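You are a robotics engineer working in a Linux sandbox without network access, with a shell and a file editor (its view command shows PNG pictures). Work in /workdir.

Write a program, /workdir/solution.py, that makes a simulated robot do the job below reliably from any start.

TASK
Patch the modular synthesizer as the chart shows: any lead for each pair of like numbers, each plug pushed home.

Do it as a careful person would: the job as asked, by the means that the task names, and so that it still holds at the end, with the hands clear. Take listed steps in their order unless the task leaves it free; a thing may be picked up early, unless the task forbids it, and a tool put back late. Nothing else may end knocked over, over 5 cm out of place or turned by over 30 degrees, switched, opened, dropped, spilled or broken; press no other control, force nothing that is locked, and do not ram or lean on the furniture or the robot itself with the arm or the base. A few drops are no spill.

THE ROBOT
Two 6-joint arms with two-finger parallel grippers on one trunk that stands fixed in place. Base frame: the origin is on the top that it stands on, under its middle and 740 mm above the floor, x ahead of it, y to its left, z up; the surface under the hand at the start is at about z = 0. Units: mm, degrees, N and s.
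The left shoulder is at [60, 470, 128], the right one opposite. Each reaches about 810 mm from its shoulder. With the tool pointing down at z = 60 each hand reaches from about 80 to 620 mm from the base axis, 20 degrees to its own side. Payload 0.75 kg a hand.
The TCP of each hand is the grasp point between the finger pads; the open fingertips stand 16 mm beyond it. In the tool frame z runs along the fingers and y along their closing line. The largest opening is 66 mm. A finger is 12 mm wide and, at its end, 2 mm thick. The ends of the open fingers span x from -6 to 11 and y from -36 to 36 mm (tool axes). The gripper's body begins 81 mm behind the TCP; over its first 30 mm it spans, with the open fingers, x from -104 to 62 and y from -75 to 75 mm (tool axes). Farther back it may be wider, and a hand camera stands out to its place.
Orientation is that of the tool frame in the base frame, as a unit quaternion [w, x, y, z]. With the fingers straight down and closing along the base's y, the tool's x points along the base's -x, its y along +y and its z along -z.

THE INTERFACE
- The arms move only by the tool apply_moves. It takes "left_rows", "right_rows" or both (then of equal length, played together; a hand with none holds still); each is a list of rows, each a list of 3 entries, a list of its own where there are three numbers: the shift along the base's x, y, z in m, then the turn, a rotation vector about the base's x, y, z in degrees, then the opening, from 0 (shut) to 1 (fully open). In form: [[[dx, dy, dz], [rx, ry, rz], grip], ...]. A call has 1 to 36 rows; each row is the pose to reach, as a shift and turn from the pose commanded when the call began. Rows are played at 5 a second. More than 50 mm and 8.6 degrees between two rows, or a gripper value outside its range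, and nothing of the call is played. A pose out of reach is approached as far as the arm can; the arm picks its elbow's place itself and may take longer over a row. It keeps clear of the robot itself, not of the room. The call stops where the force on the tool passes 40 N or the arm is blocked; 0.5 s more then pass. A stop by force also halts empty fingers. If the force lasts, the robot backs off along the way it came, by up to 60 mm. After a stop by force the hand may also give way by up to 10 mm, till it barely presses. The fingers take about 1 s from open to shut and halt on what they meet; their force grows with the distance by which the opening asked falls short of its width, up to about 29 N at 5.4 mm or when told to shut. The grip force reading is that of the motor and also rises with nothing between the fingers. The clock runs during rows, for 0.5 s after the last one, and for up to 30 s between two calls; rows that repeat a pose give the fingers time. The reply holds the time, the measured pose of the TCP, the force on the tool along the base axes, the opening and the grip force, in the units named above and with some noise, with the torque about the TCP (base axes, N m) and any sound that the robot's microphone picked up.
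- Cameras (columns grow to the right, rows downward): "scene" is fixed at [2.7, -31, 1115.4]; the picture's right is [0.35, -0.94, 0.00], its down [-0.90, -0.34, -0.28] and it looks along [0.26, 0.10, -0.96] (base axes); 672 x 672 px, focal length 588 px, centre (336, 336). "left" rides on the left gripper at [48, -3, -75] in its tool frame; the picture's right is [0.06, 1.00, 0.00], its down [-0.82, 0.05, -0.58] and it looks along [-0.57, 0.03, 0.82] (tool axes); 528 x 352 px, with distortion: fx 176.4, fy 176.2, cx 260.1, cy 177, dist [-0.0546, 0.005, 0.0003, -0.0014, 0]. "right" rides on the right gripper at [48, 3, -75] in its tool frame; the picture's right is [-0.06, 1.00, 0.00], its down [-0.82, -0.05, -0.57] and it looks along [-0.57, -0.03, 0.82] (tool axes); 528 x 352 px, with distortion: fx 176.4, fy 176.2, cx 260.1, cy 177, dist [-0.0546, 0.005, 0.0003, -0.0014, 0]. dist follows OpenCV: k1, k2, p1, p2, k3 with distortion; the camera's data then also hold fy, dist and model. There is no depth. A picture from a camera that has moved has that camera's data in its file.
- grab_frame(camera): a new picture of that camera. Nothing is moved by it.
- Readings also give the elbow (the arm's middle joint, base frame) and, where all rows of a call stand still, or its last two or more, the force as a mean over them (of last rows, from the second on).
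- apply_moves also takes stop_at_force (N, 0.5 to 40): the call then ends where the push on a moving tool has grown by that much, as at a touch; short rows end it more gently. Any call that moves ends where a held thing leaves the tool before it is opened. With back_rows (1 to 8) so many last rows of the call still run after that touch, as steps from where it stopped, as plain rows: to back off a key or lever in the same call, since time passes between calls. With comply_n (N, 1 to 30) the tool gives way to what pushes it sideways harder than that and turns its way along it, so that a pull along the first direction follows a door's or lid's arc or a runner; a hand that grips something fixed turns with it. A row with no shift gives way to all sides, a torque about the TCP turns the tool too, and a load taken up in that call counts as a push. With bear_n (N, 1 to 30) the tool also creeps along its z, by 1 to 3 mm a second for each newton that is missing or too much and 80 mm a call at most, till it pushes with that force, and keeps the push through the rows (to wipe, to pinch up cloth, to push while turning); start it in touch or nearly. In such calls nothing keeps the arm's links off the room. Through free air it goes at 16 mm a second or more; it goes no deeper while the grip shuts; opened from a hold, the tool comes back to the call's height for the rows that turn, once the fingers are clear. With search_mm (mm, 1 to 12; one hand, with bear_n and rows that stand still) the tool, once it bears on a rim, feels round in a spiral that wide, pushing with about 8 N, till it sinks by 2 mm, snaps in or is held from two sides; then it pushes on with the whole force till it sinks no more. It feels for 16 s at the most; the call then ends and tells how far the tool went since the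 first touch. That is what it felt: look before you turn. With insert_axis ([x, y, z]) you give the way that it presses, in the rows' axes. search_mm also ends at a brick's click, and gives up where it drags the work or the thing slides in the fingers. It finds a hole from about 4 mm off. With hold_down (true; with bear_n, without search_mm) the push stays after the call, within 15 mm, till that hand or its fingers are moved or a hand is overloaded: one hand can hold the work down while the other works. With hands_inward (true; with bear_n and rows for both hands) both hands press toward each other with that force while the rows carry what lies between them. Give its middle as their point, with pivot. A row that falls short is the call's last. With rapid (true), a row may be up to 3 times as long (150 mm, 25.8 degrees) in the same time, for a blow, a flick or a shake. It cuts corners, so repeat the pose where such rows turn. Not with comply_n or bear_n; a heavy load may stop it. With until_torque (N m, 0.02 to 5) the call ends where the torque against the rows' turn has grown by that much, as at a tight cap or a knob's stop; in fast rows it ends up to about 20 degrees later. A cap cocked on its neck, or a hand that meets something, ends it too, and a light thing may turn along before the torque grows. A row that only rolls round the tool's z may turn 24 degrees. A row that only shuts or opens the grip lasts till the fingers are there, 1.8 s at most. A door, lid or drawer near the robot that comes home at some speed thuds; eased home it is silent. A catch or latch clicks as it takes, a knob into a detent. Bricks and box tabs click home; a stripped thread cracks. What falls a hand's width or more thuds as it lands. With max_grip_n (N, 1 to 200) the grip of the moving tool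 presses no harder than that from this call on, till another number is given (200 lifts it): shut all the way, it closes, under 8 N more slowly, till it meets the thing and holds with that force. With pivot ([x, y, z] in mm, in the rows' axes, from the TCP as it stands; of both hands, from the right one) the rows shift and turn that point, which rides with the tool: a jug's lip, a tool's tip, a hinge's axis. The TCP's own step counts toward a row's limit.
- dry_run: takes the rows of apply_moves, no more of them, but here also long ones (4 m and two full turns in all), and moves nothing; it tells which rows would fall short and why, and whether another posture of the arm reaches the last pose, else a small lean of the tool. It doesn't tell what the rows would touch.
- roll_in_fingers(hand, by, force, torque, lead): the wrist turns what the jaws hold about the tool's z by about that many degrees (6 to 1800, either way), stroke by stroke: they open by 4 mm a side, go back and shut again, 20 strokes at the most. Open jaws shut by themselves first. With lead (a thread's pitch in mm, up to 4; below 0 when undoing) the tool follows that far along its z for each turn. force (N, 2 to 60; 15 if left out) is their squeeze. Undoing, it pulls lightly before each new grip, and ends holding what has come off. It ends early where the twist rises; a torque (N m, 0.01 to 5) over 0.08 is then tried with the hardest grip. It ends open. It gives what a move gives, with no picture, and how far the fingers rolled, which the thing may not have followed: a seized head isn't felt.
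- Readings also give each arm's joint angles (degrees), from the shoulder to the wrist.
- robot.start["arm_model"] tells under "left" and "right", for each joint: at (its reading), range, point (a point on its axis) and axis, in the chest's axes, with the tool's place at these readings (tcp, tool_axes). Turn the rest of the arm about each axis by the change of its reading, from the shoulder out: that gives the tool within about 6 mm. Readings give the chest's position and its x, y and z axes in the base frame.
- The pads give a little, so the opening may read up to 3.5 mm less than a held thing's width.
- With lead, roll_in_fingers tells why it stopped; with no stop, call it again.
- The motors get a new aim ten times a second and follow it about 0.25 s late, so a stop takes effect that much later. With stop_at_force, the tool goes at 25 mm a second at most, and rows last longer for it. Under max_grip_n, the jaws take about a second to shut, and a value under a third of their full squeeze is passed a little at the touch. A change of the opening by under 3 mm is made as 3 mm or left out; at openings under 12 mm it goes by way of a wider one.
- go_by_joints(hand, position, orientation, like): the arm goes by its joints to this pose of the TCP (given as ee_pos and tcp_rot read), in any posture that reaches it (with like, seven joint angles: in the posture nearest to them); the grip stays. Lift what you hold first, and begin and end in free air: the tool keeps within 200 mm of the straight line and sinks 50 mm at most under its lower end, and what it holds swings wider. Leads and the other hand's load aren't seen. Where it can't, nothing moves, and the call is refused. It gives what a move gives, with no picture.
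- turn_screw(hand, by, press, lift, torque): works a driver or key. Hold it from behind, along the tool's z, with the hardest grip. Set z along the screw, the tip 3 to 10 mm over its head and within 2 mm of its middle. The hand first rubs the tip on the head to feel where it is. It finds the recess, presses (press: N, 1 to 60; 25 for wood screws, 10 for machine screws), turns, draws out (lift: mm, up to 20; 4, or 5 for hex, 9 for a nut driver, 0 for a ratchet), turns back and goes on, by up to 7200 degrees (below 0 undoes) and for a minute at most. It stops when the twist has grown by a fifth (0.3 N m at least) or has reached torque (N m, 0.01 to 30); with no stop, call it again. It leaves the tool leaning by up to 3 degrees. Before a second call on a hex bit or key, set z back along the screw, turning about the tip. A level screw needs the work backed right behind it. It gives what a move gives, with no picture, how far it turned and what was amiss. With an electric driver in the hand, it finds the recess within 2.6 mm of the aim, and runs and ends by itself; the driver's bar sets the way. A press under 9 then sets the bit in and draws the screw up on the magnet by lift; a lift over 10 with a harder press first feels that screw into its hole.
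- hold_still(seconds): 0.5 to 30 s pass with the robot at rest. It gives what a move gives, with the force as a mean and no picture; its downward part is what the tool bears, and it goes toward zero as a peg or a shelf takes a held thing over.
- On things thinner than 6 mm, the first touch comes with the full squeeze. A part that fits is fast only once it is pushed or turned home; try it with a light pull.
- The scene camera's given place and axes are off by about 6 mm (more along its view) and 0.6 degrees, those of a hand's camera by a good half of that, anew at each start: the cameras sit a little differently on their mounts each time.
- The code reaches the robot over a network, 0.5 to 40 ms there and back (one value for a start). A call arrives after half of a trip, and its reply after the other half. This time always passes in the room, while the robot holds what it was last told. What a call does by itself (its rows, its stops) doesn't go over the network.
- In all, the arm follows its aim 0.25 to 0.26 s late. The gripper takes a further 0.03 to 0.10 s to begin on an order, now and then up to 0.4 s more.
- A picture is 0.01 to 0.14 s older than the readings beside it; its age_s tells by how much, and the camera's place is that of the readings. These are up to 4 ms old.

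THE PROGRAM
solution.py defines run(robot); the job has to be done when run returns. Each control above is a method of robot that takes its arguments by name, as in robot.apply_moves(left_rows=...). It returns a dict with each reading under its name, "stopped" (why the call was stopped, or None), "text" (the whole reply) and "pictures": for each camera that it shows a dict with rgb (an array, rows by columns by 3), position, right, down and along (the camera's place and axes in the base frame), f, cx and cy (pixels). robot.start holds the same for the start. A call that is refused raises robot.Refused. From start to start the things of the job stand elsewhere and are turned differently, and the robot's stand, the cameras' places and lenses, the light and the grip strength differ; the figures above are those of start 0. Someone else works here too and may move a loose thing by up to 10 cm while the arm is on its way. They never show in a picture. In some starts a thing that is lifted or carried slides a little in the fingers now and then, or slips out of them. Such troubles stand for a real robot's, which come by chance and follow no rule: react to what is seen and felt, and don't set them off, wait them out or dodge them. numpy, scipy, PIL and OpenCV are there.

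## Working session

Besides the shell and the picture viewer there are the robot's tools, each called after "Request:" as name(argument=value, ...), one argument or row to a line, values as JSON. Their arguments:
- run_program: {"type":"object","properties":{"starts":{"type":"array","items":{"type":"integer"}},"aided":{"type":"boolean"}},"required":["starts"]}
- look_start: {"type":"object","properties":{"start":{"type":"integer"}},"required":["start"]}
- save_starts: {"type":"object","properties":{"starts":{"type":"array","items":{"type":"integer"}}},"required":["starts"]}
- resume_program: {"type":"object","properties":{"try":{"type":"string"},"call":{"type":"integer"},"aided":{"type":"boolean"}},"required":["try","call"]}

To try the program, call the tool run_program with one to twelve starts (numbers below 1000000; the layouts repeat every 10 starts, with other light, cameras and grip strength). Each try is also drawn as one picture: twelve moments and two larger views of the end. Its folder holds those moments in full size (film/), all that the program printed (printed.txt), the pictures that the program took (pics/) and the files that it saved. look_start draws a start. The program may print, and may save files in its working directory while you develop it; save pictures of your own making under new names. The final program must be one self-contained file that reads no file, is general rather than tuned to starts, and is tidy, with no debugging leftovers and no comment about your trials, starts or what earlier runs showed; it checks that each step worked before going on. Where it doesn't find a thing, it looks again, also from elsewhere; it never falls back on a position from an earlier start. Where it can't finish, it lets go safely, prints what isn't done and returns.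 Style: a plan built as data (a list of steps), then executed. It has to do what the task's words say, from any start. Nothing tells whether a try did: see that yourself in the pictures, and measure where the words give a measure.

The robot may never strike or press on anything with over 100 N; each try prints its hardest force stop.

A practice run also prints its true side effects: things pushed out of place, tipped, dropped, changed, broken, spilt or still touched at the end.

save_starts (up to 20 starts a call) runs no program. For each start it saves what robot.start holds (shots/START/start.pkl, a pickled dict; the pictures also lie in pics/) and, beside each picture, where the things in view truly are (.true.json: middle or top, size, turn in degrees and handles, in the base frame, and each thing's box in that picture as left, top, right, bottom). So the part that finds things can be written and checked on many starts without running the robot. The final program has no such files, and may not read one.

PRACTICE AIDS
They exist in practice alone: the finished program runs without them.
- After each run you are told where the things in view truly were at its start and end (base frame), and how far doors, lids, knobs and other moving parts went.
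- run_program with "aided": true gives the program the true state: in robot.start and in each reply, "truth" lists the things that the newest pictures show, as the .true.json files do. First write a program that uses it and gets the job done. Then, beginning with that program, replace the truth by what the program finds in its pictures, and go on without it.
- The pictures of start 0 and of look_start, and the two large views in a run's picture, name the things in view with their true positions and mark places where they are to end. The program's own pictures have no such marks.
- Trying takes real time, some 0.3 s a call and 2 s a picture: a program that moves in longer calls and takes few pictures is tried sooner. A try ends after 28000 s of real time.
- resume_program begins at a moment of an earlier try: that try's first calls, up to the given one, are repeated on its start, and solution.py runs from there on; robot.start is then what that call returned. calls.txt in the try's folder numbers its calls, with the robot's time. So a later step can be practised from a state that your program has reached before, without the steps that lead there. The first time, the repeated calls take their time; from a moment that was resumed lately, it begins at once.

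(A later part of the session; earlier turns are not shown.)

View /workdir/v/m.png

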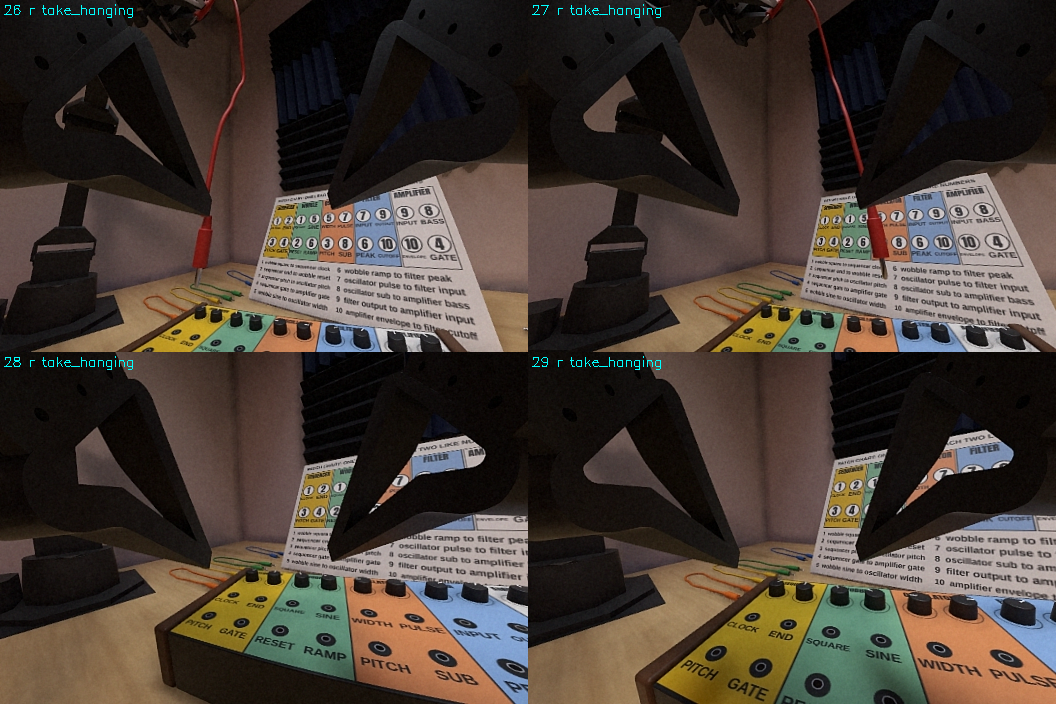

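```bash
cd /workdir && wc -l src/*.py && cat src/05_dev.py src/10_geometry.py src/20_arm.py
```

```text
   31 src/05_dev.py
  176 src/10_geometry.py
  230 src/20_arm.py
  142 src/30_panel.py
   73 src/40_chart.py
  159 src/50_plugs.py
   34 src/60_room.py
  313 src/70_job.py
 1158 total
import pickle, time, sys
_T = {'log': [], 'pics': [], 'notes': {}, 't0': time.time()}
def _fmt(a):
    import numpy as np
    if hasattr(a, 'side') and hasattr(a, 'reply'):
        return f"{a.side} t={a.reply['time']:.1f} at {np.round(a.station(),1).tolist()} F {a.force.tolist()} w {a.width}"
    if isinstance(a, np.ndarray): return str(np.round(a, 2).tolist())
    if isinstance(a, (float, np.floating)): return f'{a:.2f}'
    return str(a)
def trace(*a):
    line = ' '.join(_fmt(x) for x in a)
    if a[0] == 'play':
        _T['calls'] = _T.get('calls', 0) + (a[1].reply is not _T.get('reply'))
        _T['reply'] = a[1].reply
        extra = [l for l in a[1].reply['text'].split('\n') if not l.startswith(('left_', 'right_', 'chest', 'time', 'stops so far')) and 'joints allow' not in l]
        line = f"  #{_T['calls']} " + line + (' !! ' + ' | '.join(extra) if extra else '')
    _T['log'].append(line)
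def keep(picture, arm):
    import copy
    _T['calls'] = _T.get('calls', 0) + 1
    picture.n = len(_T['pics'])
    _T['pics'].append(dict(rgb=picture.rgb, lens=picture.lens, dist=picture.dist, p=picture.frame.p, axes=picture.frame.axes, q=picture.q, side=picture.side,
        width=picture.width, raw=(picture.raw.p, picture.raw.axes), tool=(arm.pose.p, arm.pose.axes), who=sys._getframe(2).f_code.co_name, call=_T['calls'], truth=_T.get('truth')))
    _T['log'].append(f"  #{_T['calls']} pic {picture.n} {picture.side} {_T['pics'][-1]['who']}")
def note(k, v):
    _T['notes'].setdefault(k, []).append(v)
def dump():
    import cv2
    open('trace.txt', 'w').write('\n'.join(_T['log']) + '\n')
    pics = [dict(p, rgb=cv2.imencode('.png', p['rgb'])[1]) for p in _T['pics']]
    pickle.dump(dict(pics=pics, notes=_T['notes']), open('log.pkl', 'wb'))
import copy
import functools
import itertools

import cv2
import numpy as np
from scipy import ndimage as ndi
from scipy.optimize import least_squares
from scipy.spatial.transform import Rotation

SIDES = {'left': 1, 'right': -1}
UP = np.array([0.0, 0.0, 1.0])


class Setback(Exception):
    """A step did not work."""


# ---------------------------------------------------------------- geometry

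def unit(v):
    v = np.asarray(v, float)
    return v / np.maximum(np.linalg.norm(v, axis=-1, keepdims=True), 1e-9)


def norm(v):
    return np.linalg.norm(v, axis=-1)


def wrap(degrees):
    return (degrees + 180) % 360 - 180


def bearing(v):
    return np.degrees(np.arctan2(v[..., 1], v[..., 0]))


def level(degrees):
    """The level unit vector with that bearing."""
    return spin(2, degrees)[..., 0]


def spin(axis, degrees):
    """Rotation matrices about axis 0, 1 or 2."""
    a = np.radians(degrees)
    i, j = (axis + 1) % 3, (axis + 2) % 3
    m = np.zeros(np.shape(a) + (3, 3))
    m[..., axis, axis] = 1
    m[..., i, i] = m[..., j, j] = np.cos(a)
    m[..., j, i] = np.sin(a)
    m[..., i, j] = -m[..., j, i]
    return m


def turn(vector):
    return Rotation.from_rotvec(vector, degrees=True).as_matrix()


def turn_vector(matrix):
    return Rotation.from_matrix(matrix).as_rotvec(degrees=True)


def attitude(heading, tilt, bank=0.0):
    """Tool axes: the fingers lean by tilt from straight down toward the heading; the camera is on the other side."""
    return spin(2, heading) @ spin(0, bank) @ spin(1, 180 - np.asarray(tilt))


def angles_of(axes):
    """Heading, tilt and bank of tool axes."""
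    heading, bank, pitch = Rotation.from_matrix(axes).as_euler('ZXY', degrees=True)
    return np.array([heading, wrap(180 - pitch), bank])


def grid(xs, ys, z=0.0):
    x, y = np.meshgrid(xs, ys, indexing='ij')
    return np.dstack([x, y, np.full(x.shape, z)])


def peak(score):
    """Place (between the samples) and height of a map's maximum; None if that lies on the border."""
    i, j = np.unravel_index(score.argmax(), score.shape)
    if not (0 < i < score.shape[0] - 1 and 0 < j < score.shape[1] - 1):
        return None
    shift = [0.5 * (a - c) / min(a - 2 * b + c, -1e-9) for a, b, c in (score[i - 1:i + 2, j], score[i, j - 1:j + 2])]
    return np.array([i, j]) + shift, score[i, j]


def tone_of(rgb):
    """A colour as lightness and two hues, such that light and shade count for little."""
    return np.log(np.asarray(rgb, np.float32) + 18) @ np.float32([[0.2, 0.7, 0.4], [0.2, -0.7, 0.4], [0.2, 0, -0.8]])


class Frame:
    """A place with axes; or a stack of them."""

    def __init__(self, p, axes):
        self.p, self.axes = np.array(p, float), np.array(axes, float)

    def out(self, points):
        return np.asarray(points, float) @ self.axes.T + self.p

    def into(self, points):
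        return (np.asarray(points, float) - self.p) @ self.axes

    def __matmul__(self, other):
        return Frame(self.p + self.axes @ other.p, self.axes @ other.axes)

    def inverse(self):
        return Frame(-self.p @ self.axes, self.axes.T)

    def shifted(self, by):
        return Frame(self.p + by, self.axes)


def pose_at(station):
    """The tool's pose at a station: x, y, z, heading, tilt and bank."""
    station = np.asarray(station, float)
    return Frame(station[..., :3], attitude(*station[..., 3:].T))


def station_for(place, point, heading, tilt, bank=0.0):
    """The station that puts a point of the tool at a place."""
    return np.r_[place - attitude(heading, tilt, bank) @ point, heading, tilt, bank]


class Picture:
    """A picture with its lens and the place of its camera."""

    def __init__(self, data):
        self.rgb = np.asarray(data['rgb'])
        u, _, vt = np.linalg.svd(np.array([data['right'], data['down'], data['along']], float).T)
        self.frame = Frame(data['position'], u @ vt)
        self.lens = np.array([[data['f'], 0, data['cx']], [0, data.get('fy', data['f']), data['cy']], [0, 0, 1.0]])
        self.dist = np.array(data.get('dist', np.zeros(5)), float)

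    def placed(self, frame):
        other = copy.copy(self)
        other.frame = frame
        return other

    def image_of(self, local):
        """Pixels of points given in the camera's own axes."""
        z = np.maximum(local[..., 2], 1e-3)
        x, y = local[..., 0] / z, local[..., 1] / z
        k1, k2, p1, p2, k3 = self.dist
        r = x * x + y * y
        g = 1 + r * (k1 + r * (k2 + r * k3))
        u = x * g + 2 * p1 * x * y + p2 * (r + 2 * x * x)
        v = y * g + p1 * (r + 2 * y * y) + 2 * p2 * x * y
        return np.stack([u * self.lens[0, 0] + self.lens[0, 2], v * self.lens[1, 1] + self.lens[1, 2]], -1)

    def pixel(self, points):
        return self.image_of(self.frame.into(points))

    def shows(self, points, margin=1):
        uv = self.pixel(points)
        return ((uv > margin) & (uv < np.array(self.rgb.shape[1::-1]) - 1 - margin)).all(-1)

    def ray(self, uv):
        uv = np.asarray(uv, float)
        flat = cv2.undistortPointsIter(uv.reshape(-1, 1, 2), self.lens, self.dist, None, None, (3, 40, 1e-6))[:, 0]
        return unit(np.c_[flat, np.ones(len(flat))] @ self.frame.axes.T).reshape(uv.shape[:-1] + (3,))

    def on_level(self, uv, z):
        d = self.ray(uv)
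        return self.frame.p + d * ((z - self.frame.p[2]) / d[..., 2:3])

    def sample(self, points, image=None, how=cv2.INTER_LINEAR):
        """What the picture, or an image of its size, shows at a two-dimensional array of points."""
        uv = np.clip(self.pixel(points), -1e4, 1e4).astype(np.float32)
        return cv2.remap(self.rgb if image is None else image, uv[..., 0], uv[..., 1], how)

    def tones(self):
        """The picture in tones."""
        return tone_of(cv2.GaussianBlur(self.rgb.astype(np.float32), (0, 0), 0.6))


# ---------------------------------------------------------------- the arms

FULL_OPENING = 66.0
FRICTION = np.array([0.19, 0.58, 0.43, 0.10, 0.10, 0.25])    # degrees by which each joint trails its command
SAG = np.array([0.0, 0.14, 0.15, 0.45, 0.2, 0.0])            # degrees that each motor gives for each N m
FLEX = np.array([0.0, 0.02, -0.05, -0.17, -0.14, 0.0])       # the same between motor and link
GIVE = np.array([0.64, 0.28, 0.26, 0.98, 0.5, 1.0])          # degrees of command that raise 1 N m against a stop
MASSES = (0.8, 0.85, 0.85)                                   # upper arm, forearm and hand, kg
ROOM = 85.0                                                  # how far an upper arm may lean out toward the walls
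ERROR_SIZES = np.array([3, 1, 1, 5, 4, 4] + [4] * 3 + [0.5] * 3 + [2, 2, 1] + [0.3, 0.3, 0.1], float)


class Model:
    """An arm's kinematics, as its motors tell them and as they truly are.

    errors holds what is found by looking: six joint offsets, and shift and turn of the camera and of the base.
    """

    def __init__(self, start, side):
        model = start['arm_model'][side]
        points = np.array(model['point'], float)
        self.shoulder = points[1] + np.round(start['chest position'])
        self.sign = float(np.sign(model['axis'][0][2]))
        upper = spin(2, -self.sign * model['at'][0]) @ (points[3] - points[1])
        self.upper = norm(upper)
        self.crank = np.degrees(np.arctan2(upper[0], upper[2])) - model['at'][1]
        self.fore = norm(points[5] - points[3])
        self.hand = norm(model['tcp'] - points[5])
        self.limits = np.delete(np.array(model['range'], float), 2, axis=0).T + [[4], [-4]]
        self.limits[0, [2, 4]] = self.crank + 18, 9.0    # neither elbow nor wrist quite straight
        self.errors = np.zeros(len(ERROR_SIZES))
        self.mount = self.forward(np.delete(model['at'], 2)).inverse() @ Picture(start['pictures'][side]).frame

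    def links(self, q):
        """Axes after each joint, and the places of elbow, wrist and TCP."""
        axes, now = [], np.eye(3)
        for j, (axis, sign) in enumerate(zip((2, 1, 1, 2, 1, 2), (self.sign, 1, 1, self.sign, 1, self.sign))):
            now = now @ spin(axis, sign * q[..., j])
            axes.append(now)
        elbow = self.shoulder + axes[1] @ spin(1, self.crank)[:, 2] * self.upper
        wrist = elbow + axes[2][..., 2] * self.fore
        return axes, elbow, wrist, wrist + now[..., 2] * self.hand

    def forward(self, q):
        axes, _, _, tcp = self.links(q)
        return Frame(tcp, axes[-1])

    def load(self, q):
        """The torque of the arm's weight on each joint."""
        axes, elbow, wrist, tcp = self.links(q)
        centres = (0.3 * self.shoulder + 0.7 * elbow, 0.45 * elbow + 0.55 * wrist, 0.48 * wrist + 0.52 * tcp)
        joints = ((1, 0, self.shoulder, axes[1][..., 1]), (2, 1, elbow, axes[2][..., 1]),
                  (3, 2, wrist, self.sign * axes[3][..., 2]), (4, 2, wrist, axes[4][..., 1]))
        torque = np.zeros(q.shape)
        for j, first, at, axis in joints:
            lever = sum(m * (c - at) for m, c in zip(MASSES[first:], centres[first:])) * 9.81e-3
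            torque[..., j] = lever[..., 0] * axis[..., 1] - lever[..., 1] * axis[..., 0]
        return torque

    def inverse(self, pose):
        """Joint angles for a pose; not numbers where it is too far."""
        w = pose.p - pose.axes[..., 2] * self.hand - self.shoulder
        d = np.where(norm(w) < self.upper + self.fore, np.maximum(norm(w), 30), np.nan)
        bend = np.degrees(np.arccos((d * d - self.upper ** 2 - self.fore ** 2) / (2 * self.upper * self.fore)))
        lift = np.degrees(np.arctan2(norm(w[..., :2]), w[..., 2])
                          - np.arccos((d * d + self.upper ** 2 - self.fore ** 2) / (2 * d * self.upper)))
        m = np.swapaxes(spin(2, bearing(w)) @ spin(1, lift + bend), -1, -2) @ pose.axes
        return np.stack([self.sign * bearing(w), lift - self.crank, bend + self.crank, self.sign * bearing(m[..., 2]),
                         np.degrees(np.arccos(np.clip(m[..., 2, 2], -1, 1))),
                         self.sign * np.degrees(np.arctan2(m[..., 2, 1], -m[..., 2, 0]))], -1)

    def base(self):
        axes, foot = turn(self.errors[15:18]), self.shoulder * [1, 1, 0]
        return Frame(foot + self.errors[12:15] - axes @ foot, axes)

    def true_pose(self, q):
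        pose, base = self.forward(q + self.errors[:6] + FLEX * self.load(q)), self.base()
        return Frame(base.out(pose.p), base.axes @ pose.axes)

    def joints_for(self, pose):
        """The readings at which the tool truly has that pose."""
        base = self.base()
        q = self.inverse(Frame(base.into(pose.p), base.axes.T @ pose.axes)) - self.errors[:6]
        return q - FLEX * self.load(q)

    def camera(self):
        """The camera in the tool's frame."""
        return Frame(self.mount.p + self.errors[6:9], turn(self.errors[9:12]) @ self.mount.axes)

    def allows(self, q):
        """Whether a path of joint angles stays within the limits, or at least gets no further beyond them."""
        low, high = np.fmin(self.limits[0], q[0] - 1), np.fmax(self.limits[1], q[0] + 1)
        lean = self.links(q)[0][1][:, 1, 2] * self.upper * np.sign(self.shoulder[1])
        return bool(((q > low) & (q < high)).all() and lean.max() < max(ROOM, lean[0] + 3))

    def levers(self, q, point):
        """The torque on each joint for each newton along x, y and z at a point of the tool."""
        poses = self.forward(q + np.vstack([np.zeros(6), 0.01 * np.eye(6)]))
        places = poses.p + poses.axes @ point
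        return (places[1:] - places[0]) / np.radians(0.01) / 1000


class Arm:
    """Moves one arm to true poses, making up for the sag and the friction of its joints."""

    def __init__(self, robot, side):
        self.robot, self.side, self.sense = robot, side, SIDES[side]
        self.model = Model(robot.start, side)
        self.read(robot.start)
        self.command = self.q - SAG * self.model.load(self.q)
        self.opening = self.width

    def read(self, reply):
        """Take in a reply; the finely read TCP sharpens the coarsely read joint angles."""
        self.reply = reply
        q = np.delete(np.array(reply[self.side + '_joint angles'], float), 2)
        places = self.model.forward(q + np.vstack([np.zeros(6), 0.01 * np.eye(6)])).p
        slope = (places[1:] - places[0]) / 0.01
        self.q = q + slope @ np.linalg.solve(slope.T @ slope + np.eye(3), reply[self.side + '_ee_pos'] - places[0])
        self.width = float(reply[self.side + '_grip_width'])
        self.force = np.array(reply.get(self.side + '_mean force', reply[self.side + '_force']), float)

    @property
    def pose(self):
        return self.model.true_pose(self.q)

    def rows(self, commands):
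        now, then = self.model.forward(self.command), self.model.forward(np.array(commands))
        grip = float(np.clip(self.opening / FULL_OPENING, 0, 1))
        turns = turn_vector(then.axes @ now.axes.T)
        return {self.side + '_rows': [[((p - now.p) / 1000).tolist(), w.tolist(), grip] for p, w in zip(then.p, turns)]}

    def played(self, reply, command, free):
        """Take in the reply to a move. In free air, the lag also tells where the command truly lies."""
        self.read(reply)
        rest = self.q - SAG * self.model.load(self.q)
        self.command = np.array(command)
        trace('play', self, self.command - rest)    #DEV
        if reply['stopped']:
            self.command = rest
        elif free and norm(self.force) < 9:
            self.command = rest + np.clip(self.command - rest, -1.2 * FRICTION, 1.2 * FRICTION)

    def play(self, commands, free=True, **options):
        self.played(self.robot.apply_moves(**self.rows(commands), **options), commands[-1], free)
        return self.reply['stopped']

    def aim(self, q, came_from):
        """The command under which the joints, coming from there, stop at q."""
        lag = self.command - self.q + SAG * self.model.load(self.q)
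        way = np.clip((q - came_from) / 0.04, -1, 1)
        ahead = np.where(lag * way > 0.7 * FRICTION * np.abs(way), lag, FRICTION * np.sign(way))
        return q - SAG * self.model.load(q) + lag + (ahead - lag) * np.abs(way)

    def route(self, stations, counts=None):
        """Joint angles, row by row, through stations (x, y, z, heading, tilt, bank); None if the arm can't."""
        counts = row_counts(stations) if counts is None else counts
        points = np.vstack([stations[0]] + [np.linspace(a, b, n + 1)[1:] for a, b, n in zip(stations, stations[1:], counts)])
        q = self.model.joints_for(pose_at(points))
        return q if self.model.allows(q) and np.abs(np.diff(q, axis=0)).max() < 35 else None

    def station(self, pose=None):
        """A pose as a station. Headings are counted within half a turn of the way that the arm points."""
        pose = self.pose if pose is None else pose
        angles = angles_of(pose.axes)
        outward = bearing(pose.p - pose.axes[:, 2] * self.model.hand - self.model.shoulder)
        return np.r_[pose.p, outward + wrap(angles[0] - outward), angles[1:]]

    def reaches(self, *stations):
        return self.route([self.station(), *stations]) is not None

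    def go(self, *stations, **manner):
        travel({self: stations}, **manner)

    def settle(self, pose, within=0.5, tries=5, point=(0, 0, 10)):
        """Creep up on a pose nearby, till that point of the tool is where it should be."""
        for _ in range(tries):
            if norm(self.pose.out(point) - pose.out(point)) < within:
                break
            self.play([self.aim(self.model.joints_for(pose), self.q)] * 2)
        trace('settled', self, self.pose.out(point) - pose.out(point), turn_vector(self.pose.axes @ pose.axes.T))    #DEV

    def press(self, pose, force, point, rows=4):
        """Held up at about that pose, bear on what holds the tool with a force through one of its points."""
        q = self.model.joints_for(pose)
        self.play([q - SAG * self.model.load(q) + GIVE * (self.model.levers(q, point) @ force)] * rows, free=False)

    def grip(self, opening, **options):
        self.opening = opening
        self.play([self.command], free=False, **options)

    def look(self):
        """A new picture from this hand, placed where the camera truly is."""
        reply = self.robot.grab_frame(camera=self.side)
        _T['truth'] = reply.get('truth')    #DEV
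        picture = Picture(reply['pictures'][self.side])
        picture.q, picture.side, picture.width, picture.tool = self.q, self.side, self.width, self.pose
        picture.raw = picture.frame    #DEV
        picture.frame = self.pose @ self.model.camera()
        keep(picture, self)    #DEV
        return picture


def row_counts(stations, pace=1.0):
    """How many rows each leg between stations takes."""
    legs = np.diff(np.array(stations, float), axis=0)
    return np.ceil(np.maximum(norm(legs[:, :3]) / 36, norm(legs[:, 3:]) / 6.5) / pace + 1e-6).astype(int)


def travel(ways, pace=1.0, rest=0):
    """Move arms through free air together, each through its own stations."""
    ways = {arm: [arm.station(), *stations] for arm, stations in ways.items()}
    counts = np.max([row_counts(stations, pace) for stations in ways.values()], axis=0)
    commands = {}
    for arm, stations in ways.items():
        q = arm.route(stations, counts)
        if q is None:
            trace('no route', arm.side, np.array(stations))    #DEV
            raise Setback(f'the {arm.side} arm does not reach')
        commands[arm] = np.pad(arm.aim(q[1:], q[:-1]), ((0, rest), (0, 0)), 'edge')
    for k in range(0, counts.sum() + rest, 36):
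        parts = {arm: whole[k:k + 36] for arm, whole in commands.items()}
        rows = {name: value for arm, part in parts.items() for name, value in arm.rows(part).items()}
        reply = next(iter(ways)).robot.apply_moves(**rows)
        for arm, part in parts.items():
            arm.played(reply, part[-1], free=True)
        if reply['stopped'] or any(norm(arm.model.true_pose(part[-1]).p - arm.pose.p) > 35 for arm, part in parts.items()):
            raise Setback('an arm was held up')
```

```bash
cd /workdir && cat src/50_plugs.py src/60_room.py
```

```text
# ---------------------------------------------------------------- seeing plugs

# A plug is measured from the middle of its body: along it toward the tip, and across it.
BODY, RADIUS, TIP, RELIEF = 13.0, 5.0, 27.0, -23.0
ON_PLUG = [[(s, t) for s in (-10, 0, 10)] for t in (0, -3.2, 3.2)] + [[(-17, 0), (-22, 0), (-28, 0)]]
OFF_PLUG = ([[(s, t) for s in (-9, 0, 9)] for t in (-8, 8)]
            + [[(-20, -6.2), (-20, 6.2), (-30, -5.5), (-30, 5.5)], [(18, -4), (18, 4), (20, 0), (25, 0), (31, 0)]])
PATTERN = np.concatenate(ON_PLUG + OFF_PLUG)
PARTS = np.cumsum([len(part) for part in ON_PLUG + OFF_PLUG])


class Plug:
    """Where a plug is, which way it points, its colour, and how plainly it was seen."""

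    def __init__(self, centre, axis, tone=None, merit=0.0):
        self.centre, self.axis, self.tone, self.merit = np.array(centre, float), unit(axis), tone, merit

    def at(self, along):
        return self.centre + self.axis * along

    def carried(self, frame):
        return Plug(frame.out(self.centre), frame.axes @ self.axis, self.tone, self.merit)


def in_sight(picture, points):
    """Whether points are in the picture and not behind the fingers."""
    eye = picture.tool.into(picture.frame.p)
    sight = picture.tool.into(points) - eye
    crossing = eye + sight * (7 - eye[0]) / np.minimum(sight[..., :1], -1e-3)
    return picture.shows(points, 4) & ((crossing[..., 2] > 23) | (np.abs(crossing[..., 1]) < picture.width / 2 - 1))


def likeness(picture, centres, axes):
    """How much the picture looks like a plug at each of those places, and the tone that it would have."""
    across = unit(np.cross(axes, centres - picture.frame.p))
    points = centres[:, None] + axes[..., None, :] * PATTERN[:, :1] + across[:, None] * PATTERN[:, 1:]
    seen = picture.sample(points, picture.tones)
    tone = seen[:, :PARTS[2]].mean(1)
    apart = norm(seen - tone[:, None])
    contrast = np.median(apart[:, PARTS[3]:], axis=1)
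    same = np.exp(-((apart + 0.02) / (0.7 * contrast[:, None] + 1e-3)) ** 3)
    middle, one, other, tail, left, right, neck, ahead = (part.mean(1) for part in np.split(same, PARTS[:-1], axis=1))
    merit = middle * one * other * (0.3 + 0.7 * tail) * (1 - 0.7 * left) * (1 - 0.7 * right) * (1 - neck) * (1 - ahead)
    return merit * picture.shows(points).all(1), tone


def spot_plugs(picture, plane, axes, least=0.45):
    """Plugs whose middles lie on a plane (a grid of points 2 mm apart), pointing along one of the axes."""
    image = picture.sample(plane, cv2.blur(picture.rgb, (3, 3)))
    odd = (norm(tone_of(image) - tone_of(cv2.medianBlur(image, 21))) > 0.09) & in_sight(picture, plane)
    odd &= np.cumsum(odd).reshape(odd.shape) < 30000
    if not odd.any():
        return []
    merits = np.zeros(odd.shape + (len(axes),), np.float32)
    merits[odd] = np.array([likeness(picture, plane[odd], axis)[0] for axis in axes]).T
    best = merits.max(2)
    tops = (best == ndi.maximum_filter(best, 7)) & (best > least)
    if not tops.any():
        return []
    centres, axes = plane[tops], axes[merits[tops].argmax(1)]
    merit, tone = likeness(picture, centres, axes)
    return sorted(map(Plug, centres, axes, tone, merit), key=lambda plug: -plug.merit)


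def rim(picture, centre, axis):
    """Points of a plug's outline as that camera sees it, and the way outward at each."""
    sight = centre - picture.frame.p
    across = unit(np.cross(axis, sight))
    points, outward = [], []
    for sign in (-1, 1):
        for along, radius in [(s, RADIUS) for s in (-10, -6, -2, 2, 6, 10)] + [(-18, 3.1), (-21, 2.8)]:
            points.append(centre + axis * along + across * sign * radius)
            outward.append(across * sign)
        for end, t in ((1, 2.6), (1, 3.6), (-1, 4.2)):
            view = unit(sight + axis * end * BODY) @ axis
            bulge = np.sqrt((RADIUS ** 2 - t ** 2) * view ** 2 / (1 - view ** 2))
            points.append(centre + axis * end * (BODY + bulge) + across * sign * t)
            outward.append(axis * end)
    return np.array(points), np.array(outward)


def fit_plug(pictures, plug, firmness=(0.02, 0.02, 0.02), straightness=(1.0, 1.0, 1.0)):
    """The plug, moved till its outline fits the pictures; the weights tie its place and axis to what they were."""
    steps = np.arange(-3, 3.01, 0.2)
    x = np.zeros(6)
    for reach in (2.5, 1.5, 1.0):
        edges = []
        for picture in pictures:
            centre, axis = plug.centre + x[:3], unit(plug.axis + x[3:])
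            points, outward = rim(picture, centre, axis)
            seen = picture.sample(points[:, None] + outward[:, None] * steps[:, None], picture.tones, cv2.INTER_CUBIC)
            apart = norm(seen - likeness(picture, centre[None], axis)[1])
            slope = ndi.gaussian_filter1d(apart, 1.5, axis=1, order=1).clip(0) ** 3 * np.exp(-(steps / reach) ** 4)
            shift = (slope @ steps) / (slope.sum(1) + 1e-12)
            strength = np.cbrt(slope.sum(1))
            edges.append((unit(points + outward * shift[:, None] - picture.frame.p),
                          np.minimum(strength / (np.median(strength) + 1e-9), 1)))

        def residuals(y):
            parts = [y[:3] * firmness, y[3:] * straightness]
            for picture, (rays, weights) in zip(pictures, edges):
                points, outward = rim(picture, plug.centre + y[:3], unit(plug.axis + y[3:]))
                parts.append(((unit(points - picture.frame.p) - rays) * outward).sum(1) * picture.lens[0, 0] * weights)
            return np.concatenate(parts)

        x = least_squares(residuals, x, loss='soft_l1', f_scale=0.3, x_scale=[1] * 3 + [0.05] * 3, ftol=1e-3).x
    centre, axis = plug.centre + x[:3], unit(plug.axis + x[3:])
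    merits, tones = zip(*[likeness(picture, centre[None], axis) for picture in pictures])
    return Plug(centre, axis, tones[-1][0], float(np.mean(merits)))


def lying_plugs(picture, plane, least):
    """The plugs that lie level on a plane, the plainest first."""
    spotted = spot_plugs(picture, plane, level(np.arange(0, 360, 12.0)), 0.6 * least)[:14]
    plugs = [fit_plug([picture], plug, (0.02, 0.02, 10), (1, 1, 100)) for plug in spotted]
    plugs = [p for p in plugs if p.merit > least and in_sight(picture, np.array([p.at(TIP), p.at(RELIEF)])).all()]
    return sorted(plugs, key=lambda plug: -plug.merit)


def hanging_plug(pictures, near, tone):
    """The plug of about that tone which hangs near a place, from pictures taken side by side; or None."""
    first, best = pictures[0], None
    ahead = unit((near - first.frame.p) * [1, 1, 0])
    across = np.cross(UP, ahead)
    axes = unit(np.arange(-0.3, 0.31, 0.1)[:, None] * across - UP)
    upright = grid(np.arange(-90, 110.0, 2), np.arange(-100, 100.0, 2)) @ np.array([UP, across, ahead])
    for depth in (-35, 0, 45):
        for plug in spot_plugs(first, near + ahead * depth + upright, axes, 0.15)[:6]:
            centres = plug.centre + unit(plug.centre - first.frame.p) * np.arange(-50, 50.0, 1.5)[:, None]
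            seen = [likeness(picture, centres, plug.axis) for picture in pictures]
            merit = np.min([m * np.exp(-(norm((t - tone)[:, 1:]) / (0.4 + 0.5 * norm(tone[1:]))) ** 2) for m, t in seen], axis=0)
            if best is None or merit.max() > best.merit:
                best = Plug(centres[merit.argmax()], plug.axis, tone, merit.max())
    trace('hanging', best and best.merit, best and best.centre - near)    #DEV
    if best is None or best.merit < 0.1:
        return None
    return fit_plug(pictures, best, straightness=(8, 8, 8))


def follow_cord(picture, plug, count):
    """Points of the cord behind a lying plug, 5 mm apart, and its bearing at each."""
    points, ways = [plug.at(RELIEF) - 2 * UP], [bearing(-plug.axis)]
    bends = np.arange(-18, 19, 3.0)
    for _ in range(count):
        probes = points[-1] + level(ways[-1] + bends)[:, None] * np.arange(2, 15.0, 2)[:, None]
        miss = norm(picture.sample(probes, picture.tones) - plug.tone).mean(1)
        ways.append(ways[-1] + bends[np.argmin(miss * (1 + (bends / 40) ** 2))])
        points.append(points[-1] + 5 * level(ways[-1]))
    return np.array(points), ndi.uniform_filter1d(ways, 3)


def clutter(picture, place, way):
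    """How much of the room that the fingers need on both sides of a place is taken up by other things."""
    frame = Frame(place, spin(2, way))
    ground = np.median(picture.sample(frame.out(grid(np.arange(-30, 31, 3.0), np.arange(-30, 31, 3.0))), picture.tones), axis=(0, 1))
    room = picture.sample(frame.out(grid(np.arange(-8, 9.0), np.r_[-14:-7.0, 8:15.0])), picture.tones)
    return float((norm((room - ground)[..., 1:]) > 0.17).mean())


# ---------------------------------------------------------------- keeping clear

def box_points(low, high):
    """Points all over the faces of a box."""
    spans = [np.linspace(a, b, int((b - a) / 18) + 2) for a, b in zip(low, high)]
    points = np.array(list(itertools.product(*spans)))
    return points[((points == low) | (points == high)).any(1)]


# Fingers, rails, motor and the two camera brackets, in the tool's frame.
HAND = np.vstack([box_points((-4, -16, -2), (9, 16, 10)), box_points((-9, -38, -30), (12, 38, -20)),
                  box_points((-14, -62, -65), (14, 62, -45)), box_points((-30, -75, -115), (30, 75, -78)),
                  box_points((-35, -35, -235), (35, 35, -115)), box_points((-104, -26, -135), (-30, 26, -90)),
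                  box_points((30, -15, -95), (63, 15, -62))])


def off_case(panel, points):
    """How far points are, at least, from the synthesizer with its knobs."""
    x, y, z = np.moveaxis(panel.into(points), -1, 0)
    return np.max([x - CASE_BACK, CASE_FRONT - x, np.abs(y) - CASE_HALF_WIDTH, z - np.where(x > 45, 18, 4)], axis=0)


def off_chart(chart, points):
    """How far points are, at least, from the chart with its stand."""
    x, y, z = np.moveaxis(chart.into(points), -1, 0)
    return np.max([x - CHART_LENGTH, np.abs(y) - CHART_HALF_WIDTH, z], axis=0)


def off_robot(points):
    """How far points of the table are from the feet of the robot's pole and arms."""
    x, y = points[..., 0], np.abs(points[..., 1])
    return np.minimum(np.hypot(x, y) - 60, np.maximum(x - 165, 360 - y))
```

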